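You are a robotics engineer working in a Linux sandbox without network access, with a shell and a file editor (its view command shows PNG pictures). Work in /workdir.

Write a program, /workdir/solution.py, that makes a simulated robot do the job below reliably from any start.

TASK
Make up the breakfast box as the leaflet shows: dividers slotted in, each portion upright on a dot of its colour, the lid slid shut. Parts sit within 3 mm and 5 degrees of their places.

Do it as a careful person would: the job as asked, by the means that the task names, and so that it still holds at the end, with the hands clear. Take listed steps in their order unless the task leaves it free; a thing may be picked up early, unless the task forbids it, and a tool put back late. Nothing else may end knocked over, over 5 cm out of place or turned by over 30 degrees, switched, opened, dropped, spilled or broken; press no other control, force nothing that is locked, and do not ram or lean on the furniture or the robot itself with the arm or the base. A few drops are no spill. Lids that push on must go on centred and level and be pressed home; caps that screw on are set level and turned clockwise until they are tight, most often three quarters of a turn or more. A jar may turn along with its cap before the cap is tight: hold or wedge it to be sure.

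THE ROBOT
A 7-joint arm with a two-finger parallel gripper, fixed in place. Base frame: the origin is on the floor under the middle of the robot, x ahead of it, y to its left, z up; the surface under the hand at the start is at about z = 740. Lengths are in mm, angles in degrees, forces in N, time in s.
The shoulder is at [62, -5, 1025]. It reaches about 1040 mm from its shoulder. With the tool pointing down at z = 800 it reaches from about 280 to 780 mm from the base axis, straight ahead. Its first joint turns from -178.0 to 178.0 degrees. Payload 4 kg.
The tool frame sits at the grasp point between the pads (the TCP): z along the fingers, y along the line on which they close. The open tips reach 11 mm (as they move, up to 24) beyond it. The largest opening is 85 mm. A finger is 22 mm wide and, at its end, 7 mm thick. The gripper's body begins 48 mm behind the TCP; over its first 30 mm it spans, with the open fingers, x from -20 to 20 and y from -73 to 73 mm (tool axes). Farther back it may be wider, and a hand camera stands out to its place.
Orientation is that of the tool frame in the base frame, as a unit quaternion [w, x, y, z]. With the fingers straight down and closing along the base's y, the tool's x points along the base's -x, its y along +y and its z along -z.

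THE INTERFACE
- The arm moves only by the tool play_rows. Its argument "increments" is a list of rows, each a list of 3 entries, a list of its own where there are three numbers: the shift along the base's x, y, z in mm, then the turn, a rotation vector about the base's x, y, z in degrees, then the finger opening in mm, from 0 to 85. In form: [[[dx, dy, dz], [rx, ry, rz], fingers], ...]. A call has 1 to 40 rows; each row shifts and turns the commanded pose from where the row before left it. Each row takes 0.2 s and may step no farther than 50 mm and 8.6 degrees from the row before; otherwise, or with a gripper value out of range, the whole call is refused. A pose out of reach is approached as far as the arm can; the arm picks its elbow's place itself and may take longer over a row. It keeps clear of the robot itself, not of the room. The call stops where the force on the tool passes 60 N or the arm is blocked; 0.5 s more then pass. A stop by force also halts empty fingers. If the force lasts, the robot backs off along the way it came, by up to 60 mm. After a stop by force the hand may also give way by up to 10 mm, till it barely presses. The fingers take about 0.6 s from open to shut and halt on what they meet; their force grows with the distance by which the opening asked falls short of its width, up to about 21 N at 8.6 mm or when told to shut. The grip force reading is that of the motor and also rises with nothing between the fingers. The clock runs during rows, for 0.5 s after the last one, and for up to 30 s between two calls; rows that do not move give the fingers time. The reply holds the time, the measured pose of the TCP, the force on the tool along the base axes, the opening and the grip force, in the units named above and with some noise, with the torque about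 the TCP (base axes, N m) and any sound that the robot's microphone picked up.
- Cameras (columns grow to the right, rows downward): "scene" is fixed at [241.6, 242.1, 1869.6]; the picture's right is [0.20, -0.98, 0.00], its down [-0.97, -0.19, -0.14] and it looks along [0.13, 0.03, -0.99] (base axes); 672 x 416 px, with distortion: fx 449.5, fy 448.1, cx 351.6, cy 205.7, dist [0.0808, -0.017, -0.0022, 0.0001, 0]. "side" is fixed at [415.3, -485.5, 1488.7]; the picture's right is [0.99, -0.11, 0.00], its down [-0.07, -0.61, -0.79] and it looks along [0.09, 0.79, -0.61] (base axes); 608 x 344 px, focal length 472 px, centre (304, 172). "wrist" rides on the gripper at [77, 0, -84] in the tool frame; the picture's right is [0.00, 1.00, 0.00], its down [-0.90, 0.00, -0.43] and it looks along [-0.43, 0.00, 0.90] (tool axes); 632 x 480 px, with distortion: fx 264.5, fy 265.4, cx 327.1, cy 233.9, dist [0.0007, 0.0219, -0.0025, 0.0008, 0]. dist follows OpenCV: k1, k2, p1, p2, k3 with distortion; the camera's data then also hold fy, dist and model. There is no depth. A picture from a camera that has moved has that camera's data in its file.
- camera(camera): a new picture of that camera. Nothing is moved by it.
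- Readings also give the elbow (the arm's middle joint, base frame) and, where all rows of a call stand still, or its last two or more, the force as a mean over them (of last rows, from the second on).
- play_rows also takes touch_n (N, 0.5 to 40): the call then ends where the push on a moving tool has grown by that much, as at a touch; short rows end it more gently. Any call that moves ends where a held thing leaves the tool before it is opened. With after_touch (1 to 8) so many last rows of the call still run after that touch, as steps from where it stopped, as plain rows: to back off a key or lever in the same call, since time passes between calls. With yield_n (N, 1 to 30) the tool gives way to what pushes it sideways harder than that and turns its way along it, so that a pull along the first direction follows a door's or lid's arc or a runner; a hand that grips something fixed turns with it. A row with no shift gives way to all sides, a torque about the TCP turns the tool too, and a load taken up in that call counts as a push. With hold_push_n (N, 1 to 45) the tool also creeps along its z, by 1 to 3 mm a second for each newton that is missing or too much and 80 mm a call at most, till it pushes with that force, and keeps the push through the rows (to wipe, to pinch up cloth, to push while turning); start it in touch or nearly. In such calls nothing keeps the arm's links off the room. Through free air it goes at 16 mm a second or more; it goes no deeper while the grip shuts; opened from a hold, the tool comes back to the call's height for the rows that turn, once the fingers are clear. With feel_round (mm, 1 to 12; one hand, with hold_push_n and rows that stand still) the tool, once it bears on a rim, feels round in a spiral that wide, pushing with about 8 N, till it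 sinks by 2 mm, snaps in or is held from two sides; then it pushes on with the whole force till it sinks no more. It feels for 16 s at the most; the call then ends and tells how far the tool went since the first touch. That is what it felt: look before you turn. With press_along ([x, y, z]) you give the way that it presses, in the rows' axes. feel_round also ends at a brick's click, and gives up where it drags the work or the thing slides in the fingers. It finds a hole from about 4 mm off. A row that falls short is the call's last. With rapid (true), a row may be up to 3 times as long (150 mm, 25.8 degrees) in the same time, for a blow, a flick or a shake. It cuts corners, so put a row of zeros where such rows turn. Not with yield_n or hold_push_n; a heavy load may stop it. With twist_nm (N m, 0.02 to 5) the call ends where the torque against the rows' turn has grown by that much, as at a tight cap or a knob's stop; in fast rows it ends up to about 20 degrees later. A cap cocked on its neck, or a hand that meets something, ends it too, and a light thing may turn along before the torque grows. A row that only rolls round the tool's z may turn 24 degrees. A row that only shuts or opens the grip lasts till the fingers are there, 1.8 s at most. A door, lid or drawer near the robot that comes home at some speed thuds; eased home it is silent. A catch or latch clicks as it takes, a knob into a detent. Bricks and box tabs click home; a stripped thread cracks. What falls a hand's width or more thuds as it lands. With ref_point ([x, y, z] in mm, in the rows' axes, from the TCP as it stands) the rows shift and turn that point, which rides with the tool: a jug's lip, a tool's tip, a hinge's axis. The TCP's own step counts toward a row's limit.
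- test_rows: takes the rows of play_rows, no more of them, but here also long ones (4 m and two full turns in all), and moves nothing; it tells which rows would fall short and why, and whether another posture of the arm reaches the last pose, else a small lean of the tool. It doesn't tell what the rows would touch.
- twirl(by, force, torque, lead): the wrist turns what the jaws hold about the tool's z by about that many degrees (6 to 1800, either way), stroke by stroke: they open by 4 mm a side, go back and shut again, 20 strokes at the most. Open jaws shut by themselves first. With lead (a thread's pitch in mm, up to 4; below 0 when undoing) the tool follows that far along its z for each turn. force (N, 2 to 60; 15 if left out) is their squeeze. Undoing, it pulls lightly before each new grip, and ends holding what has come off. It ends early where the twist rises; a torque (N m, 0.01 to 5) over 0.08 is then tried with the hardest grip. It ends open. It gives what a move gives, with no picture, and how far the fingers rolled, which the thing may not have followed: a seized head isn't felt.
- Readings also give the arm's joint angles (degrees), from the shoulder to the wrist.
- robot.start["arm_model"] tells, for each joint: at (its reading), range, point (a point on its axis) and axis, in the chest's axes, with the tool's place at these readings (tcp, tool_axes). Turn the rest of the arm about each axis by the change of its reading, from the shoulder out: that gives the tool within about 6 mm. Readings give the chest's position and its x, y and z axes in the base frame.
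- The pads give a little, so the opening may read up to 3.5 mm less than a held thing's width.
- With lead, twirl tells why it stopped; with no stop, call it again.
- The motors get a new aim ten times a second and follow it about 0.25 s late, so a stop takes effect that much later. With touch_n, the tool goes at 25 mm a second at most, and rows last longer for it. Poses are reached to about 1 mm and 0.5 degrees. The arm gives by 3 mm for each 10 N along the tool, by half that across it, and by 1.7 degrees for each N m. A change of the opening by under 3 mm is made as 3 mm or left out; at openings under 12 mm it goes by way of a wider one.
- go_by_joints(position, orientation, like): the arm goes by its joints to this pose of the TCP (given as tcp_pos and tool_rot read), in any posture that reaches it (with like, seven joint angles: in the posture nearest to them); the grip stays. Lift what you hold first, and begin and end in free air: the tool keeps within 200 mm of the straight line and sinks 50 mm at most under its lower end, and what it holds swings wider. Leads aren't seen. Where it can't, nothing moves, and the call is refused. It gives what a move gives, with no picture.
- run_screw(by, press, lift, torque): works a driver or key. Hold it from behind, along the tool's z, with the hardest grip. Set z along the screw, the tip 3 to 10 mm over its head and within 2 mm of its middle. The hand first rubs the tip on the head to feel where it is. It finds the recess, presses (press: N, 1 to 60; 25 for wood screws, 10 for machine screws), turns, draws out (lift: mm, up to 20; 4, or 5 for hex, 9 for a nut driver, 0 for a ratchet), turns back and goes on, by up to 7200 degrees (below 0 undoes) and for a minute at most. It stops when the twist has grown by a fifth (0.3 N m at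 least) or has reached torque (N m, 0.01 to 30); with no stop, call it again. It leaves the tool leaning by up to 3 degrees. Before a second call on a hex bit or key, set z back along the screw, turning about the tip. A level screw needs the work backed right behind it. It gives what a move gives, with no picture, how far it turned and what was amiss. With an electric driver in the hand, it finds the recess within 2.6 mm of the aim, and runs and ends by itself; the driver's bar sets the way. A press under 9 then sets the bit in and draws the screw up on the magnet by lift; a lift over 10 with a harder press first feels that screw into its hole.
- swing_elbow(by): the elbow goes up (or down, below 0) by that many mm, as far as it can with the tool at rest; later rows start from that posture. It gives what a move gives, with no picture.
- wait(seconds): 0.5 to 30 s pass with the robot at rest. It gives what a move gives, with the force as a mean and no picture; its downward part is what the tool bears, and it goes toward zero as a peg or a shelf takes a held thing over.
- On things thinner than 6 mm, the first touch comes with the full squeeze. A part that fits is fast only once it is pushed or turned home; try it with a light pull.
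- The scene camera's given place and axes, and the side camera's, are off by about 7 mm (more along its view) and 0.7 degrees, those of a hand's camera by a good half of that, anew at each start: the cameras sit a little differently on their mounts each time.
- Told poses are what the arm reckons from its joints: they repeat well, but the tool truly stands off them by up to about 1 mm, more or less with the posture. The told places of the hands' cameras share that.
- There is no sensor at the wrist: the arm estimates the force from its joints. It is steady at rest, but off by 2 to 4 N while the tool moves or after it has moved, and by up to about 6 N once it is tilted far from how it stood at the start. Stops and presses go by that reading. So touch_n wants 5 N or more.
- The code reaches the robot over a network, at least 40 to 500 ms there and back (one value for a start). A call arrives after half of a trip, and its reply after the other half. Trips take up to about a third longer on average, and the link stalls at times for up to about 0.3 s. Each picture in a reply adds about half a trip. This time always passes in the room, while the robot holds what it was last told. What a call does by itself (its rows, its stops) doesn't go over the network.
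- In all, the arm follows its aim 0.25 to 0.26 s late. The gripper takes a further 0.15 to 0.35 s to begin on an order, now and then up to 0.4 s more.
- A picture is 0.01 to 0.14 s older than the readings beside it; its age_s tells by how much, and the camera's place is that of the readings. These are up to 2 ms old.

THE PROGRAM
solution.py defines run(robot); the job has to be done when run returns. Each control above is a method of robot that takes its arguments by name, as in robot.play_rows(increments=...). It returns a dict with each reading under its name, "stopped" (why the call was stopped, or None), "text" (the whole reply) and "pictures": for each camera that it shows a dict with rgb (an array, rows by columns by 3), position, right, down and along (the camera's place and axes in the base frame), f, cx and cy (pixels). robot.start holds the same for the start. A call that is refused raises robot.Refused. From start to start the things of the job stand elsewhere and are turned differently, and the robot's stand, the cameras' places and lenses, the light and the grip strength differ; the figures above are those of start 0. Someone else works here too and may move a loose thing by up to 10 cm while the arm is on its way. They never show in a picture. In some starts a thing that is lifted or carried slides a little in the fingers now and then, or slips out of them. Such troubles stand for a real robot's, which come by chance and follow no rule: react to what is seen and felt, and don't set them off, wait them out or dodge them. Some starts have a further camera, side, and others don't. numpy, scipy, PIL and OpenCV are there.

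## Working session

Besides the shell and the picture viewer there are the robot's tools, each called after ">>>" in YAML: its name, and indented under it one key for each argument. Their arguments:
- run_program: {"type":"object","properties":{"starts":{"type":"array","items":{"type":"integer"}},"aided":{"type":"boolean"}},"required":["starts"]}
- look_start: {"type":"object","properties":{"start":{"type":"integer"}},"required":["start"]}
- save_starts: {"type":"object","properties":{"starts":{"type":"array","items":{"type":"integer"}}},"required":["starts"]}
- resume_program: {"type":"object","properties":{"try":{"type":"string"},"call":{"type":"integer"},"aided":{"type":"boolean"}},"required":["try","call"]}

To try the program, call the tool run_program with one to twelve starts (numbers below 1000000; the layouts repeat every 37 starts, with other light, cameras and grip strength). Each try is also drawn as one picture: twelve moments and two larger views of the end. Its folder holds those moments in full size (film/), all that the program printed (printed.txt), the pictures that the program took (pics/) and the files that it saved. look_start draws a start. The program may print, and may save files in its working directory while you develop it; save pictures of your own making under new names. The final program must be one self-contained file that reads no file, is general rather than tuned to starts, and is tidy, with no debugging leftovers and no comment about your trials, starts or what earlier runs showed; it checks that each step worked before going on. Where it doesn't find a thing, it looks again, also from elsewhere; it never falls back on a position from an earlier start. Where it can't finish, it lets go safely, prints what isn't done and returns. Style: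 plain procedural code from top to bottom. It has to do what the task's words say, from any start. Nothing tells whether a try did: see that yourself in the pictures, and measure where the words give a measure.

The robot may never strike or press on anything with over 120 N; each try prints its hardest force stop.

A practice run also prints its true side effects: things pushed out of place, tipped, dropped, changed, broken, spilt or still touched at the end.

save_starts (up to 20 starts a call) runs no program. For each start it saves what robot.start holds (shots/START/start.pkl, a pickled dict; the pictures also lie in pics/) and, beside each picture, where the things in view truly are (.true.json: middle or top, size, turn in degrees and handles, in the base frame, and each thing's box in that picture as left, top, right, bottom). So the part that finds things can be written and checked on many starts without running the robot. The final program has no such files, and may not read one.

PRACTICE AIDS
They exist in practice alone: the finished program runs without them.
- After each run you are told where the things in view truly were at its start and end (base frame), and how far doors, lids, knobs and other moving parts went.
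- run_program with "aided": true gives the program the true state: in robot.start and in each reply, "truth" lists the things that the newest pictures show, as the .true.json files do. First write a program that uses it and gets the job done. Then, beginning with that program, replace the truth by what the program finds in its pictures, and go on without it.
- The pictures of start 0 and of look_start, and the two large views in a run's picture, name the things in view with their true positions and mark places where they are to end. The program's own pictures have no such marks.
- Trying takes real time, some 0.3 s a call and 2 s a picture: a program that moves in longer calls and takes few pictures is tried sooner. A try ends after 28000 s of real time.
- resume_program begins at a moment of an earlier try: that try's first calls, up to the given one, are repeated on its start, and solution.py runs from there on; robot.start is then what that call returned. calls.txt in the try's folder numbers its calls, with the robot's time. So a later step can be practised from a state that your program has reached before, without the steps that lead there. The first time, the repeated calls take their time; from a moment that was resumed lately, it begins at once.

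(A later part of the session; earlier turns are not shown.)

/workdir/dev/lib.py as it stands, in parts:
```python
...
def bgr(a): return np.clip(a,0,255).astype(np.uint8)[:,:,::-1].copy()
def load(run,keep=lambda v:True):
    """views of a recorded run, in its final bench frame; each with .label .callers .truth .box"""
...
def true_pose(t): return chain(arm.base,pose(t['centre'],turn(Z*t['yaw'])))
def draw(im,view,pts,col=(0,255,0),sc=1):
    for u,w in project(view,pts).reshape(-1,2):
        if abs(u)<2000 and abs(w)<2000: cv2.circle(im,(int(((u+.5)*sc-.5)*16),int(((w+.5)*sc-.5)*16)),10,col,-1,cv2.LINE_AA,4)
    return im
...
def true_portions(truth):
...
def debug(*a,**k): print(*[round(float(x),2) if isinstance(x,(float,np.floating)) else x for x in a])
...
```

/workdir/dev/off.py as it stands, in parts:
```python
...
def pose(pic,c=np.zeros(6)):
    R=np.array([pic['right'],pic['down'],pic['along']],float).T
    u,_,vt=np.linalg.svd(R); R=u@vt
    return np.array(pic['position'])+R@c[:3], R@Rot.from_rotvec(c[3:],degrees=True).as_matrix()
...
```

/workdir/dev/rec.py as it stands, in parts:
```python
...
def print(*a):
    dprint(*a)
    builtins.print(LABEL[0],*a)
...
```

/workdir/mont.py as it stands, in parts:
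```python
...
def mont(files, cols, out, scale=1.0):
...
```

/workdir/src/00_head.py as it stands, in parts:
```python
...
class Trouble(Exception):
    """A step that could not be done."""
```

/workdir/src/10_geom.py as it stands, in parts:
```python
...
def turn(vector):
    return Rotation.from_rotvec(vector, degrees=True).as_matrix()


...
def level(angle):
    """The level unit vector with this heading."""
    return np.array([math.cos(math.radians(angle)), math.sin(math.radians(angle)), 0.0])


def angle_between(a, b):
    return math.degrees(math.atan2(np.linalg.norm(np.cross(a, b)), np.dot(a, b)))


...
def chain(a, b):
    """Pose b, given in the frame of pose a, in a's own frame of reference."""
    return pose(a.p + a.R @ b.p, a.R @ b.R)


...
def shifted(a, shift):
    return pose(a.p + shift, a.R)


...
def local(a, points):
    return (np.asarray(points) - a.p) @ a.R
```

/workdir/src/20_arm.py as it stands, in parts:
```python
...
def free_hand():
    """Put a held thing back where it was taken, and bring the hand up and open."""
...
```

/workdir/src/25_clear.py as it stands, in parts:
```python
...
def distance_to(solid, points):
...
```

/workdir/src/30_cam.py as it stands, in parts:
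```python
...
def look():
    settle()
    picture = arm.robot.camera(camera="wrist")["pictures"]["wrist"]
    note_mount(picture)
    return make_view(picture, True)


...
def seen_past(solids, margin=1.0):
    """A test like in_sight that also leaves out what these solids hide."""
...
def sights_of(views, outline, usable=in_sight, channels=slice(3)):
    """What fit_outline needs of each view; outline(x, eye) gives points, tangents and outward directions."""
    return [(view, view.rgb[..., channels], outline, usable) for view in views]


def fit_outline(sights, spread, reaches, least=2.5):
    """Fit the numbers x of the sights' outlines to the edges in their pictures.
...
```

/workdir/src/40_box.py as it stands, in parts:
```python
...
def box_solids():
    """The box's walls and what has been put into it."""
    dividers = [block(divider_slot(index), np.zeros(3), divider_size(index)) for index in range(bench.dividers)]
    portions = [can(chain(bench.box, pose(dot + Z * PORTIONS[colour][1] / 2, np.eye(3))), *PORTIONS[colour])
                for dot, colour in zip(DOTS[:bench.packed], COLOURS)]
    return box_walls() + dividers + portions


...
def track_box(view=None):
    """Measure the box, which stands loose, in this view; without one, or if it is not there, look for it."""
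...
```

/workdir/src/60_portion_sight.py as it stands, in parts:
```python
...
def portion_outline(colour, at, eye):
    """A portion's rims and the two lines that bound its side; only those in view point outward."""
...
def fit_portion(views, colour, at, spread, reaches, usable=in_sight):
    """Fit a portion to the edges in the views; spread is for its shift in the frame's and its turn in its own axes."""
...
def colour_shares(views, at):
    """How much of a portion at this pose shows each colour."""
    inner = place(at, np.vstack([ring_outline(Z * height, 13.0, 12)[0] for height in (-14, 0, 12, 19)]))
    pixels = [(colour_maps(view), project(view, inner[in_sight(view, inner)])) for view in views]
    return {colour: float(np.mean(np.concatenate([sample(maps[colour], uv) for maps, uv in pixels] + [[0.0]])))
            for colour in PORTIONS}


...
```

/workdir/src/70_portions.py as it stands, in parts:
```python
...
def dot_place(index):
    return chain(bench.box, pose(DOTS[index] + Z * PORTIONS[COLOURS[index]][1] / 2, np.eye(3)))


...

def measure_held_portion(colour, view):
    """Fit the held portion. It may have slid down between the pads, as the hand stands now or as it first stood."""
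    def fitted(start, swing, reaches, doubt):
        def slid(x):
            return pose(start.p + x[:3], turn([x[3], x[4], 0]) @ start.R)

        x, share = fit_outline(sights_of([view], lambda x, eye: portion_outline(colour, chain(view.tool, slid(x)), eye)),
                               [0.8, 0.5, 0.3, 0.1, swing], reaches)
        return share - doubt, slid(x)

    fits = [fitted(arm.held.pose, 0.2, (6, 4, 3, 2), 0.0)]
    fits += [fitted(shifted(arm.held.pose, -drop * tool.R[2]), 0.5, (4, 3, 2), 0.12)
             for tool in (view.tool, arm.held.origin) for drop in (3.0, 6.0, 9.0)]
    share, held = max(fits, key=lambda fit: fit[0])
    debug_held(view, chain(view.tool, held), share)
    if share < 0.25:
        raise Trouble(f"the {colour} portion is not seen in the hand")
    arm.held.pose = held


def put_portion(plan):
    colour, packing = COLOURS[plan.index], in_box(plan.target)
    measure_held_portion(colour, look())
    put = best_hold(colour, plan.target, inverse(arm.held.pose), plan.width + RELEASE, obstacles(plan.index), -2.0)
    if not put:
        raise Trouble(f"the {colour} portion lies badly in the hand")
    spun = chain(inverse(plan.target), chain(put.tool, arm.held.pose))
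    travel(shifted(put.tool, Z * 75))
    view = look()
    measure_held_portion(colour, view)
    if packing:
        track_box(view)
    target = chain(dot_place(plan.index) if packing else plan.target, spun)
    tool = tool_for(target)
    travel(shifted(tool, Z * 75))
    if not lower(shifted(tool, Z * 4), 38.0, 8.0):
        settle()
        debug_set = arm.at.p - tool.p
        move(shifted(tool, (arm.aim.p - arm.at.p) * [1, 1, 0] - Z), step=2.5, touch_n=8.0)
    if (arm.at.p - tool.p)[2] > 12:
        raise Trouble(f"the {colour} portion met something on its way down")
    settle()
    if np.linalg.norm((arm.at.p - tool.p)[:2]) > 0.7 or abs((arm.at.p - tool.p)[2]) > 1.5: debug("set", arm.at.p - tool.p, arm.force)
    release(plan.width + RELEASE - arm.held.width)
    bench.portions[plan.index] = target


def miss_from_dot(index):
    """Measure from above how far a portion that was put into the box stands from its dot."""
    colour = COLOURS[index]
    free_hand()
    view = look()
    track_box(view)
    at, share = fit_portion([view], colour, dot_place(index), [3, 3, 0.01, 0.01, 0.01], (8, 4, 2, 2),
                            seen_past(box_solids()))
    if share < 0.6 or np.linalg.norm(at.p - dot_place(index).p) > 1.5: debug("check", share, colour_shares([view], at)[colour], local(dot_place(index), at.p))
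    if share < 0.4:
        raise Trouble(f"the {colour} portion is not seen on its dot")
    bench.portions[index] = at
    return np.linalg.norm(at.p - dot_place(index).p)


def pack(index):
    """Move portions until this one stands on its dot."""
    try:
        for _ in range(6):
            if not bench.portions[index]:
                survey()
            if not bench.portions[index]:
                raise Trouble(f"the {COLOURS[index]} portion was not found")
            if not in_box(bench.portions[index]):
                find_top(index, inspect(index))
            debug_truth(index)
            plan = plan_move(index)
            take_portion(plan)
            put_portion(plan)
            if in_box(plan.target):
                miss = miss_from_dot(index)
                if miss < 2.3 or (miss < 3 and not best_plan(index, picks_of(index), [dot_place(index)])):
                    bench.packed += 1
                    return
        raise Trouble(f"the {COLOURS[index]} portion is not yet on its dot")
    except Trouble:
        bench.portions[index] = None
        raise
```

```bash
cd /workdir && cat src/80_lid.py src/90_run.py dev/rec.py dev/lib.py dev/mkresume.py dev/r1.py
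```

```text
# ----------------------------------------------------------------- the lid

def lid_handle(at):
    return block(at, Z * (LID[2] + HANDLE[2]) / 2, HANDLE)


def fit_lid(views, at, spread, reaches, hiding=()):
    """Fit the lid's plate and handle to the edges in the views; spread is for its shift and turn in its own axes."""
    plate = sights_of(views, lambda x, eye: block_outline(nudged(at, x), LID, eye, 6.0), seen_past(hiding))
    handle = sights_of(views, lambda x, eye: block_outline(lid_handle(nudged(at, x)).pose, HANDLE, eye, 3.0))
    x, share = fit_outline(plate + handle, spread, reaches)
    return nudged(at, x), share


def spot_lid(views):
    """The pose of the lid where it lies outside the box, or None."""
    points = grid((-480, -330), (560, 100), 4.0, MAT + LID[2])
    walnut = mean_plan(views, lambda view: colour_maps(view)["brown"], points + Z * (HANDLE[2] - 4))
    wood = mean_plan(views, lambda view: colour_maps(view)["wood"], points)
    mat = mean_plan(views, lambda view: colour_maps(view)["mat"], points)
    border, _, outward = block_outline(pose(np.zeros(3), np.eye(3)), LID * [1, 1, 0.001], Z * 1e4, 25.0)
    border, outward = border[outward[:, 2] > 0, :2], outward[outward[:, 2] > 0, :2]
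    weight = np.full(len(border), 1 / len(border))
    patterns = [np.array([(x, 0, 0.1) for x in np.linspace(-16, 16, 5)]), np.c_[border - 7 * outward, 0.5 * weight],
                np.r_[np.c_[border + 5 * outward, weight], np.c_[border - 5 * outward, -weight]]]
    at, score = peak_pose(*best_matches([walnut, wood, mat], patterns, points, np.arange(-90, 90, 2.0)), points)
    at, share = fit_lid(views, shifted(at, -Z * LID[2] / 2), [4, 4, 0.5, 0.1, 0.1, 2], (8, 4, 2), [box_block()])
    return at if score > 0.6 and share > 0.5 else None


def find_lid():
    for x, y in ((0, -190), (250, -130), (-250, -170), (0, -190)):
        at = spot_lid([look_at((x + more, y, 0), 330.0, 90.0, 15.0) for more in (-40, 40)])
        if at:
            return at
    raise Trouble("the lid was not found")


def lid_place(along):
    """The lid in the box's grooves, its middle this far along."""
    return chain(bench.box, pose([along, 0, GROOVE + LID[2] / 2], np.eye(3)))


def lid_entering(depth, inset, rise, skew):
    """The lid askew at the box's mouth, its front corner leading and the other one a little higher.

    The leading corner is this deep in the box and this high over the sill; at the mouth,
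    the lid's side is this far from the wall of the front groove.
    """
    across = inset + depth * math.tan(math.radians(skew)) - LID[1] / 2 - LID_PLAY
    corner = pose([MOUTH - depth, across, GROOVE + rise], turn(-Z * skew) @ turn(X * skew / 10))
    return chain(bench.box, chain(corner, pose(LID / 2, np.eye(3))))


def lid_over_rim(grip, side):
    """The lid just over the box and off to one side, where the hand camera sees the other side's rim."""
    return nudged(lid_place(190.0 if grip.R[0, 0] < 0 else 80.0), [0, 24.0 * side, 19.0, 0, 0, 0])


def lid_grip(at):
    """The tool's pose on the lid's handle with which the arm best reaches the lid and the box's mouth."""
    def grip_of(yaw, tilt):
        R = tool_down(yaw, tilt)
        return pose(Z * (LID[2] / 2 + 2.5 + 11 * abs(R[2, 0])) - R[:, 2] * tip_reach(HANDLE[1]), R)

    def merit(grip):
        frames = (at, shifted(at, Z * 80), lid_entering(-10, 8, 19, 7), lid_over_rim(grip, 1), lid_place(135.0))
        margins = [min(reach_margin(tool), clearance(tool, 32.0, [], TABLE) + 5)
                   for tool in (chain(frame, grip) for frame in frames)]
        return min(8.0, *margins) - angle_between(grip.R[:, 2], -Z) / 10

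    grip = max((grip_of(yaw, tilt) for yaw in (180.0, 0.0) for tilt in range(-10, 35, 5)), key=merit)
    debug("grip", grip.R[0], merit(grip))
    return grip


def take_lid():
    at = find_lid()
    track_box()
    grip = lid_grip(at)
    travel(shifted(chain(at, grip), Z * 70), opening=85.0)
    seen, share = fit_lid([look()], at, [2, 2, 0.3, 0.01, 0.01, 0.5], (6, 3, 2), [box_block()])
    if share < 0.5:
        raise Trouble("the lid is no longer where it was")
    tool = chain(seen, grip)
    set_fingers(32.0)
    if lower(tool, 28.0, 8.0):
        raise Trouble("the fingers met something beside the lid's handle")
    grasp("lid", block(inverse(grip), np.zeros(3), LID), HANDLE[1], 0.0)
    move(shifted(tool, Z * 30), shifted(tool, Z * 80), step=8.0)


def measure_held_lid(view):
    seen, share = fit_lid([view], chain(view.tool, arm.held.pose), [2, 1, 2, 1, 2, 1], (10, 5, 3, 2))
    debug_held(view, seen, share)
    if share < 0.5:
        raise Trouble("the lid is not seen in the hand")
    arm.held.pose = chain(inverse(view.tool), seen)


def arm_solids():
    """Blocks round the arm's three long links."""
    joints = [shoulder(), place(arm.base, arm.reading["elbow"]), place(arm.at, -Z * WRIST_TO_TCP), arm.at.p]
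    return [block(stand((a + b) / 2, unit(b - a)), np.zeros(3), (150, 150, np.linalg.norm(b - a) + 120))
            for a, b in zip(joints, joints[1:])]


def overview():
    """The scene camera's view, and a test for what the arm leaves open in it."""
    settle()
    return make_view(arm.robot.camera(camera="scene")["pictures"]["scene"], False), seen_past(arm_solids())


def box_drift(before):
    """How far the box has been pushed along since this overview; 0 where the arm hides it."""
    (first, was_open), (second, is_open) = before, overview()
    points = place(bench.box, grid((-150, -44), (60, 45), 4.0, 40.0)).reshape(-1, 3)
    points = points[was_open(first, points) & is_open(second, points)]
    if len(points) < 150:
        return 0.0
    old = shade(sample(first.rgb, project(first, points)))
    shifts = np.arange(0.0, 61.0, 1.0)
    changes = np.array([shade(sample(second.rgb, project(second, points - shift * bench.box.R[:, 0]))) - old
                        for shift in shifts])
    drift = shifts[np.abs(changes - np.median(changes, axis=1, keepdims=True)).mean(axis=(1, 2)).argmin()]
    if drift: debug("drift", drift)
    return drift


def sight_mouth():
    """Measure the box past both sides of the held lid, with the arm much as it will stand to slide it in."""
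    views = []
    for side in (1, -1):
        move(tool_for(lid_over_rim(inverse(arm.held.pose), side)), step=20.0)
        raise_elbow()
        views.append(look())
        measure_held_lid(views[-1])
    old = bench.box
    at, share = fit_box(views, bench.box)
    debug("box", share, local(old, at.p), turn_of(old.R.T @ at.R)[2] * 10)
    if share < 0.5:
        raise Trouble("the box is not seen beside the lid")
    bench.box = at


def enter_lid():
    """Set one corner of the lid against its groove, square the lid up and slide it in till the box bears it."""
    sight_mouth()
    move(tool_for(lid_entering(-10, 8, 19, 7)), step=15.0)
    measure_held_lid(look())
    outside = tool_for(lid_entering(-10, 8, 3, 7))
    move(outside, step=5.0)
    before = overview()
    stopped = None
    for way in ((8, 8, 3, 7), (8, 8, 0, 7), (8, -2, 0, 7), (16, -2, 0, 5), (26, -1.2, 0, 0)):
        stopped = stopped or move(tool_for(lid_entering(*way)), step=2.0, swivel=0.6, touch_n=15.0)
    bench.box = nudged(bench.box, [0, -0.6, 0, 0, 0, -0.35])
    for along in (MOUTH + LID[0] / 2 - 30, 260.0, 200.0, 135.0):
        stopped = stopped or move(tool_for(lid_place(along)), step=5.0, touch_n=15.0)
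        if stopped or (along > 150 and box_drift(before) > 14):
            break
    else:
        bench.lid = chain(arm.at, arm.held.pose)
        old = bench.box
        at, share = fit_box([look()], bench.box)
        debug("in", share, local(old, at.p), arm.force)
        if share > 0.35:
            return release(11.0)
    bench.lid = None
    move(tool_for(lid_place(MOUTH + LID[0] / 2 + 20)), step=8.0)
    raise Trouble("the lid did not run into its grooves")


def lid_gap():
    """Measure from above how far the lid is from shut."""
    free_hand()
    along = local(bench.box, bench.lid.p)[0]
    view = look_at(place(bench.box, [along / 2 - 20, 0, RIM]), 260.0, 90.0, 20.0)
    track_box(view)
    starts = [lid_handle(lid_place(along + more)).pose for more in (0, 10, -10, 20, 30)]
    handle, share = max((fit_block([view], HANDLE, start, [5, 1, 1, 0.01, 0.01, 0.01], (8, 4, 2)) for start in starts),
                        key=lambda fit: fit[1])
    debug("gap", share, local(bench.box, handle.p))
    if share < 0.5:
        raise Trouble("the lid is not seen on the box")
    along = local(bench.box, handle.p)[0]
    bench.lid = lid_place(along)
    return along - LID_SHUT


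def push_lid(gap):
    """Push the lid home by its handle with the fingers shut."""
    start, end = LID_SHUT + gap + 7, LID_SHUT - 2.5

    def pusher(along, R):
        tip = np.array([along + HANDLE[0] / 2 + 11, 0, GROOVE + LID[2] + 4 + 7 * abs(R[1, 2])])
        return chain(bench.box, pose(tip - R[:, 2] * tip_reach(0.0), R))

    def merit(R):
        margins = [reach_margin(shifted(pusher(along, R), Z * up)) for along in (start, end) for up in (0, 45)]
        return min(8.0, *margins) - angle_between(R[:, 2], -Z) / 10

    R = max((turn(X * lean) @ tool_down(yaw) for yaw in (0.0, 180.0) for lean in range(0, 35, 5)), key=merit)
    travel(shifted(pusher(start, R), Z * 45), opening=0.0)
    if lower(pusher(start, R), 25.0, 8.0):
        raise Trouble("the fingers met something behind the lid's handle")
    if not move(pusher(min(start, LID_SHUT + 8), R), step=5.0, touch_n=25.0):
        move(pusher(end, R), step=2.0, touch_n=25.0)
    settle()
    along = LID_SHUT + max(0.0, local(bench.box, arm.at.p)[0] - local(bench.box, pusher(LID_SHUT, R).p)[0])
    bench.lid = lid_place(along)
    move(pusher(along + 5, R), step=5.0)


def shut_lid():
    if not bench.lid:
        take_lid()
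        enter_lid()
    for _ in range(3):
        gap = lid_gap()
        if gap < 1.0:
            return
        push_lid(gap)
    raise Trouble("the lid does not slide home")


# ----------------------------------------------------------------- the job

def attempt(step, *arguments):
    """Do a step; after trouble, free the hand and begin it anew. Returns whether it was done."""
    for _ in range(5):
        try:
            step(*arguments)
            return True
        except (Trouble, arm.robot.Refused) as trouble:
            print(f"Trouble: {trouble}")
        for _ in range(2):
            try:
                free_hand()
                break
            except (Trouble, arm.robot.Refused) as trouble:
                print(f"Trouble: {trouble}")
    return False


def run(robot):
    start_arm(robot)
    steps = [("finding the box", find_box), ("measuring the box", calibrate), ("the long divider", slot_divider, 0)]
    steps += [(f"short divider {index}", slot_divider, index) for index in range(1, 5)]
    steps += [(f"the {colour} portion", pack, index) for index, colour in enumerate(COLOURS)]
    steps += [("the lid", shut_lid)]
    for number, (_, *step) in enumerate(steps):
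        if not attempt(*step):
            print("Not done: " + ", ".join(name for name, *_ in steps[number:]))
            return
    print("The breakfast box is made up.")
import pickle, time
np.set_printoptions(precision=1, suppress=True, linewidth=200)
LOG=[]
_make_view=make_view
TRUTH=[None]
import builtins
DBG=open('debug.txt','w')
def dprint(*a,**k): builtins.print(*a,file=DBG,flush=True,**k)
def print(*a):
    dprint(*a)
    builtins.print(LABEL[0],*a)
class Spy:
    def __init__(s,r):
        s.n=0
        for k,p in r.start['pictures'].items(): p['_n']=k
        s.r=r; s.start=r.start; s.Refused=r.Refused; TRUTH[0]=r.start.get('truth')
    def __getattr__(s,k):
        def f(**a):
            o=getattr(s.r,k)(**a)
            if k=='camera':
                o['pictures'][a['camera']]['_n']=s.n; s.n+=1
            if o.get('truth'): TRUTH[0]=o['truth']
            if o.get('stopped'): dprint('   STOP',LABEL[0],o['time'],k,o['stopped'][:60],np.round(chain(arm.base,pose(o['tcp_pos'],np.eye(3))).p))
            if 'sound' in o.get('text','').lower(): dprint('   SOUND',LABEL[0],[l[:60] for l in o['text'].split('\n') if 'sound' in l.lower()])
            return o
        return f
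LABEL=['']
def make_view(picture,on_hand):
    v=_make_view(picture,on_hand)
    import sys
    fr=sys._getframe(1); names=[]
    while fr and len(names)<5: names.append(fr.f_code.co_name); fr=fr.f_back
    LOG.append(dict(label=LABEL[0],callers=names,n=picture['_n'],joints=arm.reading['joint angles'],lid=bench.lid,told=v.told,on_hand=on_hand,width=v.width,focal=v.focal,centre=v.centre,dist=v.dist,truth=TRUTH[0],box=getattr(bench,'box',None),base=arm.base,held=arm.held and SimpleNamespace(**vars(arm.held)),portions=list(bench.portions),packed=bench.packed,dividers=bench.dividers,time=arm.reading['time']))
    return v
def dump():
    pickle.dump(dict(views=LOG,arm={k:v for k,v in vars(arm).items() if k not in('robot','reading')},bench=vars(bench)),open('views.pkl','wb'))
def true_pose(t):
    return chain(arm.base,pose(t['centre'],turn(Z*t['yaw'])))
def debug(*a,**k):
    dprint(LABEL[0],*[round(float(x),2) if isinstance(x,(float,np.floating)) else (x[:40] if isinstance(x,str) else x) for x in a],**k)
def truths(word):
    return [(true_pose(t),t) for t in TRUTH[0] or [] if word in t['name']]
NAMES={'stra':'red','marm':'orange','plum':'purple','nut ':'brown','bisc':'yellow','gree':'green','grou':'black','crea':'white','suga':'pink'}
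def debug_truth(i):
    if not TRUTH[0]: return
    at=bench.portions[i]; c=[(np.linalg.norm(true_pose(t).p-at.p),true_pose(t).p,t['tilt']) for t in TRUTH[0] or [] if NAMES.get(t['name'][:4])==COLOURS[i]]
    if c: _,p,t=min(c,key=lambda a:a[0])
    if c and (np.linalg.norm(at.p-p)>2 or t or at.R[2,2]<0.99): debug('at',at.p,'err',at.p-p,'tilt',angle_between(at.R[:,2],Z),t)

def report():
    if not TRUTH[0]: return
    D=[p for p,t in truths('divider')]
    if len(D)<5: return
    c=np.mean([d.p for d in D],0)*[1,1,0]; S=sorted((d.p for d in D[1:]),key=lambda p:p[0]); B=pose(c,turn(Z*heading(3*(S[3]-S[0])+S[2]-S[1])))
    out=[]
    for p,t in truths(''):
        q=local(B,p.p)
        if NAMES.get(t['name'][:4]): e=min((q-d for d in DOTS),key=np.linalg.norm); out.append(f"{t['name'][:4]} {e[0]:.1f},{e[1]:.1f}"+(f" TILT {t['tilt']}" if t['tilt'] else ''))
        if 'lid' in t['name']: out.append(f'lid {q}')
    dprint('box',c,round(heading(B.R[:,0]),1),'; '.join(out))

def debug_held(view,seen,share):
    was=chain(view.tool,arm.held.pose); d=(seen.p-was.p)@view.tool.R; r=turn_of(seen.R@was.R.T)@view.tool.R
    c=[(np.linalg.norm(true_pose(t).p-seen.p),t) for t in TRUTH[0] or []]; e=None
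    if c and 'lid' not in arm.held.name: t=min(c,key=lambda a:a[0])[1]; e=(true_pose(t).p-seen.p)@view.tool.R
    if share<0.5 or np.linalg.norm(d)>2 or np.linalg.norm(r)>1.2 or (e is not None and np.linalg.norm(e)>3): debug('held',arm.held.name[:6],share,d,r,'true-seen',e)
_attempt=attempt
def attempt(step,*a):
    LABEL[0]=step.__name__[0]+''.join(map(str,a)) if a else step.__name__[:4]
    if step.__name__ in SKIP: return True
    return _attempt(step,*a)
SKIP=[]
_run=run
def run(robot):
    try:
        _run(Spy(robot)); report()
        dprint('box at',bench.box.p,round(heading(bench.box.R[:,0]),1),'cpu',round(time.process_time()))
    finally: dump()
def debug_lag(error):
    if not arm.reading['stopped'] and (np.linalg.norm(error.p)>4 or np.linalg.norm(turn_of(error.R))>2): debug('lag',arm.reading['time'],error.p,turn_of(error.R),arm.force)
import glob, sys, pickle, json, os
sys.path.append('/workdir'); from mont import mont
for f in sorted(glob.glob('/workdir/src/*.py')): exec(compile(open(f).read(), f, 'exec'))
np.set_printoptions(precision=2, suppress=True, linewidth=170)
def shot(s):
    d=pickle.load(open(f'/workdir/shots/{s}/start.pkl','rb'))
    start_arm(SimpleNamespace(start=d))
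    things=json.load(open(f'/workdir/shots/{s}/pics/000_scene.true.json'))['things']
    ld=things[0]; A=turn(Z*ld['yaw'])
    return d, things, pose(np.array(ld['centre'])*[1,1,0]+A@[0,98,755],A)
def bgr(a): return np.clip(a,0,255).astype(np.uint8)[:,:,::-1].copy()
def load(run,keep=lambda v:True):
    """views of a recorded run, in its final bench frame; each with .label .callers .truth .box"""
    folder=glob.glob(f'/workdir/runs/{run}*')[0]; d=pickle.load(open(folder+'/views.pkl','rb'))
    files=sorted((f for f in glob.glob(folder+'/pics/*.png') if not os.path.basename(f).startswith('000_')),key=lambda f:int(os.path.basename(f).split('_')[0]))
    vars(arm).update(d['arm']); vars(bench).update(d['bench'])
    out=[]
    for l in d['views']:
        v=SimpleNamespace(maps=None,**l); 
        if 'rgb' in l: v.rgb=cv2.imdecode(np.frombuffer(l['rgb'],np.uint8),1).astype(np.float32)
        else:
            v.file=f"{folder}/pics/000_{l['n']}.png" if isinstance(l['n'],str) else files[l['n']]
            v.rgb=cv2.imread(v.file)[:,:,::-1].astype(np.float32) if keep(v) else None
        out.append(aimed(v,arm.camera_error))
    return out
def true_pose(t): return chain(arm.base,pose(t['centre'],turn(Z*t['yaw'])))
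def draw(im,view,pts,col=(0,255,0),sc=1):
    for u,w in project(view,pts).reshape(-1,2):
        if abs(u)<2000 and abs(w)<2000: cv2.circle(im,(int(((u+.5)*sc-.5)*16),int(((w+.5)*sc-.5)*16)),10,col,-1,cv2.LINE_AA,4)
    return im
RUNS=('009_start17','009_start6')+tuple('010_start'+r for r in ('31','23','15','34','33','7','19','26'))
NAMES={'stra':'red','marm':'orange','plum':'purple','nut ':'brown','bisc':'yellow','gree':'green','grou':'black','crea':'white','suga':'pink'}
def true_portions(truth):
    out=[]
    for t in truth:
        if t['name'][:4] in NAMES:
            P=true_pose(t); a=Z
            if t['tilt']>60: a=P.R[:,1]*np.sign(P.R[0,1])
            elif t['tilt']>5: a=turn(Y*t['tilt'])@Z
            out.append((NAMES[t['name'][:4]],P.p,a,t['size'][0]/2,t['size'][2],t['tilt']))
    return out
def white_gain(V):
    b=bench.box; bench.box=pose(np.zeros(3),np.eye(3)); balance_colours([v for v in V if v.label=='cal']); bench.box=b; return arm.gain
def debug(*a,**k): print(*[round(float(x),2) if isinstance(x,(float,np.floating)) else x for x in a])
def debug_truth(i): pass
def debug_held(*a): pass
def debug_lag(*a): pass
"""python3 dev/mkresume.py RUN TIME: writes dev/_state.py with the program's state at that robot time"""
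import sys,pickle,glob,base64
run,t=sys.argv[1],float(sys.argv[2])
d=pickle.load(open(glob.glob(f'/workdir/runs/{run}*')[0]+'/views.pkl','rb'))
v=[v for v in d['views'] if v['time']<=t][-1]
a={k:d['arm'][k] for k in ('base','shoulder','camera_error','gain','mount')}; a['mounts']=[a['mount']]*30; a['held']=v['held']
b=dict(box=v['box'],portions=v['portions'],packed=v['packed'],dividers=v['dividers'],lid=v['lid'])
open('/workdir/dev/_state.py','w').write(f'''
import base64
def restore(robot,held=False):
    robot.start.setdefault('pictures',{{}})
    a,b=pickle.loads(base64.b64decode({base64.b64encode(pickle.dumps((a,b)))!r}))
    vars(arm).update(a); vars(bench).update(b); arm.robot=Spy(robot); note(robot.start); arm.aim=arm.at; arm.opening=arm.width
    if not held: arm.held=None
    else: arm.opening=max(0.0,arm.width-10)
''')
print(v['label'],v['callers'],v['time'],v['held'] and v['held'].name)
def run(robot):
    restore(robot); bench.handled.add('brown'); LABEL[0]='r'
    try:
        free_hand(); print(arm.reading['joint angles'])
        print(attempt(pack,3), attempt(pack,4), attempt(pack,5)); report()
    finally: dump()
```

View /workdir/start0/pics/000_scene.png

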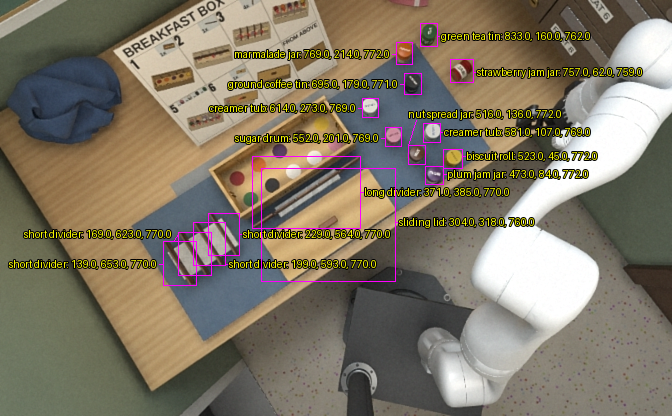

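```bash
cd /workdir && cat dev/t44.py; ls runs | tail -12; grep -h "check\|held" runs/030_start58/debug.txt runs/030_start68/debug.txt | head -40
```

```text
exec(open('/workdir/dev/lib.py').read())
import time
ims=[]
for r,lab in (('030_start60','s4'),('030_start42','s4'),('030_start42','s3'),('030_start60','s3')):
    V=load(r,lambda v:v.label==lab); W=[v for v in V if v.label==lab and 'find_divider' in v.callers]; W=W[-2:] if lab=='s3' else W[:2]
    v=W[0]; bench.box=v.box; bench.dividers=v.dividers; bench.packed=0
    print([(true_pose(t).p.round(1),t['tilt']) for t in v.truth if 'short' in t['name'] and true_pose(t).p[0]<-170])
    alike=box_solids()[4:]; shape=block(pose(np.zeros(3),np.eye(3)),np.zeros(3),divider_size(1))
    im=bgr(v.rgb)
    for k in range(3):
        t0=time.time()
        clues=[(v,evidence(v,walnut_in(v),alike,box_walls())) for v in W]
        if k==0: ev=bgr(np.dstack([clues[0][1]*150+105]*3))
        S=likely_spots(clues,2)
        if not S: break
        at,sc=max((hunt(clues,shape,s,box_walls()+alike) for s in S),key=lambda h:h[1])
        fit,share=fit_block(W,divider_size(1),at,[3,3,3,8,3,3],(5,3,2,2),box_walls()+alike)
        print('  ',len(S),round(sc,2),at.p.round(1),'fit',fit.p.round(1),round(share,2),'slope',round(90-angle_between(fit.R[:,2],Z)),round(time.time()-t0,1))
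        o=block_outline(fit,divider_size(1),W[0].camera.p,4.0); draw(im,W[0],o[0][o[2].any(axis=1)])
        alike=alike+[block(fit,np.zeros(3),divider_size(1))]
    ims.append(np.vstack([im[:250,200:560],ev[:250,200:560]]))
mont(ims,4,'/workdir/v/a.png',0.9)
027_start33
028_start33
029_start33
030_start42
030_start51
030_start54
030_start56
030_start58
030_start60
030_start68
030_start71
031_start60
s0 check 0.86 [-0.  -0.2 -0.3]
s1 check 0.76 [-0.   0.  -0.4]
s2 check 0.78 [-0.   0.3 -0.5]
s3 check 0.76 [ 0.   0.3 -0.4]
s4 check 0.79 [-0.  -0.  -0.4]
p4 held yellow 0.35 [0.  0.4 0.1] [-0.  0. -0.] true-seen [-4.6 -2.8  4.5]
p4 held yellow 0.29 [0.1 0.1 0.1] [ 0. -0. -0.] true-seen [-5.1 -3.3  5.4]
p4 check 0.4 0.49 [-1.   3.1 -0. ]
s0 check 0.88 [-0.   0.3 -0.9]
s1 check 0.87 [ 0.   0.4 -0.5]
s2 check 0.82 [-0.  -0.3 -0.6]
s3 check 0.85 [ 0.   0.5 -0.7]
s4 check 0.84 [ 0.   0.3 -0.6]
p4 held yellow 0.37 [ 0.8 -0.3  0.1] [-0. -0.  0.] true-seen [-6.4 -3.2  4.8]
p4 held yellow 0.4 [ 0.4 -0.4 -0. ] [-0. -0. -0.] true-seen [-7.2 -3.2  5.5]
p4 check 0.47 0.57 [ 0.2  1.  -0. ]
```

```bash
cd /workdir && cat > dev/t45.py <<'E'
exec(open('/workdir/dev/lib.py').read())
ims=[]
for r in ('030_start58','030_start68'):
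    V=load(r,lambda v:v.label=='p4'); W=[v for v in V if v.label=='p4' and ('put_portion' in v.callers or 'miss_from_dot' in v.callers)][:3]
    for v in W:
        im=bgr(v.rgb)
        t=[t for t in v.truth if t['name'].startswith('bisc')][0]
        print(v.callers[:3],t['tilt'],t['yaw'],v.width,local(v.tool,true_pose(t).p), v.held and v.held.pose.p, v.held and v.held.pose.R[:,2])
        if v.held:
            o=portion_outline('yellow',chain(v.tool,v.held.pose),v.camera.p); draw(im,v,o[0][o[2].any(axis=1)])
        ims.append(im[120:420,180:480])
mont(ims,3,'/workdir/v/a.png',1.2)
E
python3 dev/t45.py
```

```text
['look', 'put_portion', 'pack'] 17 70.0 39.3 [-4.51 -2.49 31.39] [ 0.    0.   26.75] [-0. -0. -1.]
['look', 'put_portion', 'pack'] 17 145.0 38.9 [-4.92 -2.93 32.37] [ 0.05  0.35 26.85] [-0. -0. -1.]
['look', 'miss_from_dot', 'pack'] 0 146.0 84.8 [ -7.57  -8.76 100.97] None None
['look', 'put_portion', 'pack'] 16 -133.0 38.9 [-5.69 -3.44 31.63] [-0.   -0.   26.76] [ 0. -0. -1.]
['look', 'put_portion', 'pack'] 16 -148.0 38.9 [-6.04 -3.86 32.33] [ 0.76 -0.26 26.86] [ 0. -0. -1.]
['look', 'miss_from_dot', 'pack'] 0 -146.0 85.3 [ -7.92  -4.49 101.5 ] None None
```

View /workdir/v/a.png

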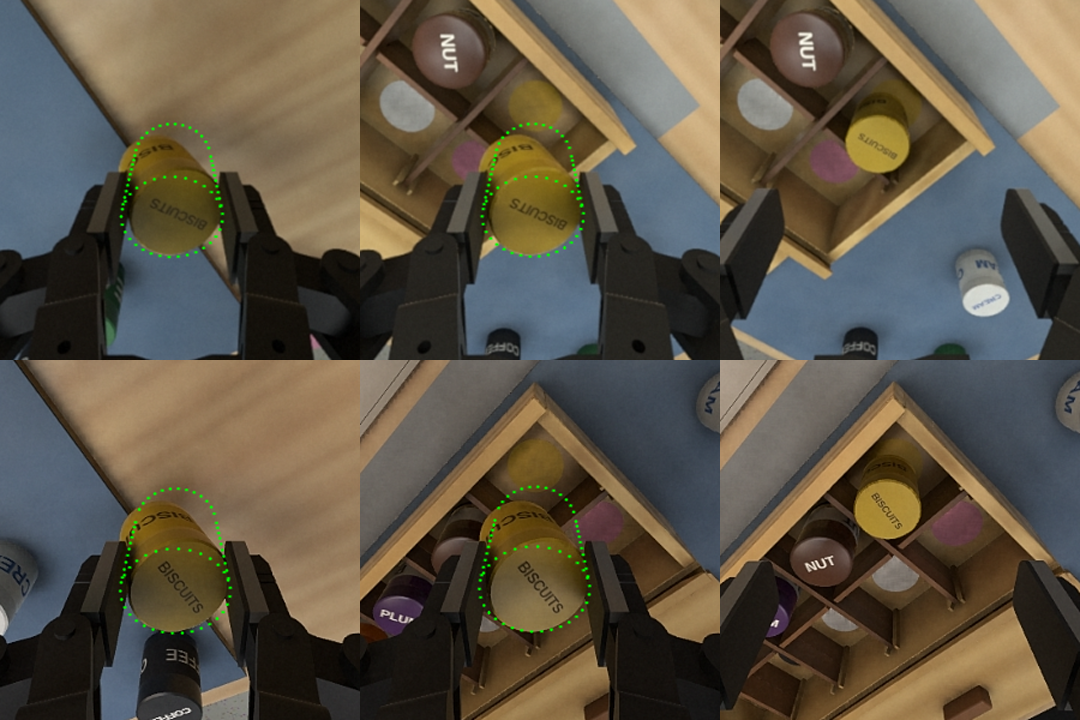

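```bash
cd /workdir && python3 - <<'E'
import re
p='src/70_portions.py'; s=open(p).read()
a=s.index('def measure_held_portion'); b=s.index('def put_portion')
s=s[:a]+'''def measure_held_portion(colour, view):
    """Fit the held portion. It may have slid down between the pads, or sit askew in them."""
    def fitted(start, spread, reaches, doubt):
        def slid(x):
            return pose(start.p + x[:3], turn([x[3], x[4], 0]) @ start.R)

        x, share = fit_outline(sights_of([view], lambda x, eye: portion_outline(colour, chain(view.tool, slid(x)), eye)),
                               spread, reaches)
        return share - doubt, slid(x)

    fits = [fitted(arm.held.pose, [0.8, 0.5, 0.3, 0.1, 0.2], (6, 4, 3, 2), 0.0)]
    fits += [fitted(shifted(arm.held.pose, -drop * tool.R[2]), [0.8, 0.5, 0.3, 0.1, 0.5], (4, 3, 2), 0.12)
             for tool in (view.tool, arm.held.origin) for drop in (3.0, 6.0, 9.0)]
    if max(share for share, _ in fits) < 0.55:
        skews = [turn(15.0 * level(angle)) for angle in range(0, 360, 45)]
        fits += [fitted(chain(pose(Z * 12 - R @ Z * 12, R), arm.held.pose), [3, 1.5, 3, 4, 6], (8, 5, 3, 2), 0.2)
                 for R in skews]
    share, held = max(fits, key=lambda fit: fit[0])
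    debug_held(view, chain(view.tool, held), share)
    if share < 0.25:
        raise Trouble(f"the {colour} portion is not seen in the hand")
    arm.held.pose = held


'''+s[b:]
a=s.index('def miss_from_dot'); b=s.index('def pack')
s=s[:a]+'''def fit_on_dot(views, index):
    """A packed portion's pose, upright somewhere in its cell, and the share of its outline that fits."""
    hiding = [solid for solid in box_solids() if distance_to(solid, dot_place(index).p) > 0]
    starts = [shifted(dot_place(index), shift) for shift in [0 * X] + [8 * level(angle) for angle in range(0, 360, 45)]]
    return max((fit_portion(views, COLOURS[index], start, [3, 3, 0.01, 0.01, 0.01], (6, 4, 2, 2), seen_past(hiding))
                for start in starts), key=lambda fit: fit[1])


def miss_from_dot(index):
    """Measure from above how far a portion that was put into the box stands from its dot."""
    colour = COLOURS[index]
    free_hand()
    view = look()
    track_box(view)
    at, share = fit_on_dot([view], index)
    if share < 0.6 or np.linalg.norm(at.p - dot_place(index).p) > 1.5: debug("check", share, colour_shares([view], at)[colour], local(dot_place(index), at.p))
    if share < 0.4:
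        raise Trouble(f"the {colour} portion is not seen on its dot")
    bench.portions[index] = at
    return np.linalg.norm(at.p - dot_place(index).p)


'''+s[b:]
open(p,'w').write(s)
E
cat > dev/t46.py <<'E'
exec(open('/workdir/dev/lib.py').read())
import time
for r in sys.argv[1:]:
    V=load(r,lambda v:v.label[:1]=='p' and ('put_portion' in v.callers or 'miss_from_dot' in v.callers))
    out=[]
    for v in V:
        if v.rgb is None: continue
        i=int(v.label[1:]); bench.box=v.box; bench.packed=v.packed; bench.dividers=v.dividers; bench.lid=None
        T=[(p,a,t) for c,p,a,_,_,t in true_portions(v.truth) if c==COLOURS[i]]
        if v.callers[1]=='miss_from_dot':
            arm.held=None; track_box(v)
            at,share=fit_on_dot([v],i); p=min((t[0] for t in T),key=lambda p:np.linalg.norm(p-at.p))
            e=(at.p-p)[:2]; m=np.linalg.norm(at.p-dot_place(i).p)
            out.append(f'{i}:{share:.2f}/{np.linalg.norm(e):.1f}'+(f'(miss {m:.1f})' if m>2 else ''))
        elif v.held and v.callers[1]=='put_portion' and COLOURS[i] in v.held.name:
            arm.held=SimpleNamespace(**vars(v.held)); S=[]
            def debug_held(view,seen,share): S.append(share)
            try: measure_held_portion(COLOURS[i],v)
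            except Trouble: pass
            at=chain(v.tool,arm.held.pose); p=min((t[0] for t in T),key=lambda p:np.linalg.norm(p-at.p))
            if S[0]<0.56 or np.linalg.norm(p-at.p)>2.5: print('  held',i,round(S[0],2),(p-at.p)@v.tool.R,round(angle_between(at.R[:,2],chain(v.tool,v.held.pose).R[:,2])))
    print(r,' '.join(out))
E
(python3 dev/t46.py 030_start58 030_start68 030_start51 > /tmp/a.txt 2>&1 &) ; python3 dev/t46.py 030_start54 030_start56 030_start71; sleep 5; cat /tmp/a.txt
```

```text
  held 2 0.51 [ 0.53  0.29 -0.16] 2
  held 2 0.58 [-1.05  0.29  2.92] 0
  held 3 0.52 [1.89 0.14 1.3 ] 0
  held 3 0.51 [ 1.37 -0.1   1.96] 0
  held 3 0.45 [-0.49 -0.01  1.9 ] 0
  held 8 0.5 [-0.19 -0.45  0.6 ] 0
  held 9 0.55 [-0.94  0.12  1.04] 0
030_start54 0:0.71/0.7 1:0.71/0.5 2:0.68/0.3 3:0.70/1.0(miss 2.7) 3:0.60/0.7 4:0.75/0.6 5:0.69/0.9 6:0.70/0.3 7:0.66/1.1 8:0.70/0.5 9:0.76/0.7
  held 2 0.48 [ 0.16 -0.72  0.8 ] 0
  held 2 0.54 [ 1.04 -0.21  0.03] 1
  held 2 0.5 [ 0.27 -0.12 -0.43] 0
030_start56 0:0.68/0.2 1:0.82/0.8 2:0.59/0.8 3:0.64/0.3 4:0.71/0.5 5:0.75/0.8 6:0.70/0.1 7:0.69/1.1 8:0.69/1.3 9:0.68/0.5
  held 0 0.53 [-0.13  0.13  1.12] 0
  held 0 0.56 [-0.7   0.2   0.61] 0
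  held 3 0.45 [ 4.95  0.09 -3.08] 3
  held 3 0.47 [ 2.68 -0.59 -1.08] 0
  held 3 0.51 [-0.6   0.19  1.03] 0
  held 3 0.51 [-0.88  0.64  0.99] 0
  held 5 0.53 [ 1.01  0.02 -0.7 ] 1
  held 7 0.56 [-3.2   0.15  2.38] 0
  held 7 0.58 [ 0.67 -2.71  3.11] 17
030_start71 0:0.56/1.2 1:0.71/0.5 2:0.69/0.8 3:0.63/0.4(miss 3.0) 3:0.64/0.9 4:0.68/1.0 5:0.81/0.1 6:0.75/0.4 7:0.67/0.6 8:0.66/1.0 9:0.75/0.3
  held 2 0.53 [ 3.02 -0.71 -2.12] 4
  held 4 0.53 [0.04 0.9  0.7 ] 18
030_start58 0:0.74/0.8 1:0.73/0.6 2:0.64/0.8 3:0.71/1.0 4:0.73/0.6(miss 12.2)
  held 2 0.51 [-0.27  0.46  1.21] 0
  held 4 0.52 [ 0.21 -0.19  0.  ] 16
  held 4 0.51 [-1.3  -0.57  1.87] 17
030_start68 0:0.79/0.4 1:0.79/0.4 2:0.71/0.5 3:0.67/0.5 4:0.77/0.4(miss 10.5) 5:0.84/1.0 6:0.73/0.6 7:0.73/0.7 8:0.75/0.6 9:0.76/0.3
  held 0 0.56 [-0.61 -0.46  0.79] 0
  held 6 0.65 [ 1.45  0.18 -2.28] 0
  held 6 0.74 [ 1.67 -0.91 -2.28] 0
030_start51 0:0.64/0.7 1:0.73/0.1 2:0.73/0.4 3:0.58/0.8 4:0.73/0.2 5:0.64/0.7 6:0.73/1.1 7:0.66/1.1 8:0.65/0.9 9:0.72/1.4
```

```bash
cd /workdir && cat > dev/t47.py <<'E'
exec(open('/workdir/dev/lib.py').read())
ims=[]
for r,i in (('030_start71',7),('030_start71',3),('030_start58',2)):
    V=load(r,lambda v:v.label==f'p{i}' and v.callers[1]=='put_portion')
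    for v in [v for v in V if v.rgb is not None and v.held][:4 if i==7 else 2]:
        T=[(p,a,t) for c,p,a,_,_,t in true_portions(v.truth) if c==COLOURS[i]]
        arm.held=SimpleNamespace(**vars(v.held)); measure_held_portion(COLOURS[i],v)
        at=chain(v.tool,arm.held.pose); p,_,t=min(T,key=lambda t:np.linalg.norm(t[0]-at.p))
        print(i,t,round(angle_between(at.R[:,2],Z)),(p-at.p)@v.tool.R,v.held.pose.p,v.held.pose.R[:,2])
        im=bgr(v.rgb); o=portion_outline(COLOURS[i],at,v.camera.p); draw(im,v,o[0][o[2].any(axis=1)]); ims.append(im[180:380,230:430])
mont(ims,4,'/workdir/v/a.png',1.4)
E
python3 dev/t47.py
```

```text
7 19 13 [-3.2   0.15  2.38] [-5.73  0.   25.54] [ 0.42  0.   -0.91]
7 7 17 [ 0.67 -2.71  3.11] [-4.48 -0.53 25.73] [ 0.42 -0.   -0.91]
7 0 1 [1.01 0.06 0.81] [-0.   -0.   29.75] [ 0.  0. -1.]
7 1 0 [0.02 0.8  1.23] [ 0.14 -0.49 29.89] [ 0. -0. -1.]
3 0 4 [ 4.95  0.09 -3.08] [-0.   -0.   26.67] [ 0.  0. -1.]
3 0 0 [ 2.68 -0.59 -1.08] [-0.74 -0.42 29.56] [ 0.01 -0.   -1.  ]
2 0 4 [ 3.02 -0.71 -2.12] [-0.   -0.   26.67] [ 0.  0. -1.]
2 0 0 [0.07 0.64 0.58] [ 0.29  0.42 26.88] [-0. -0. -1.]
```

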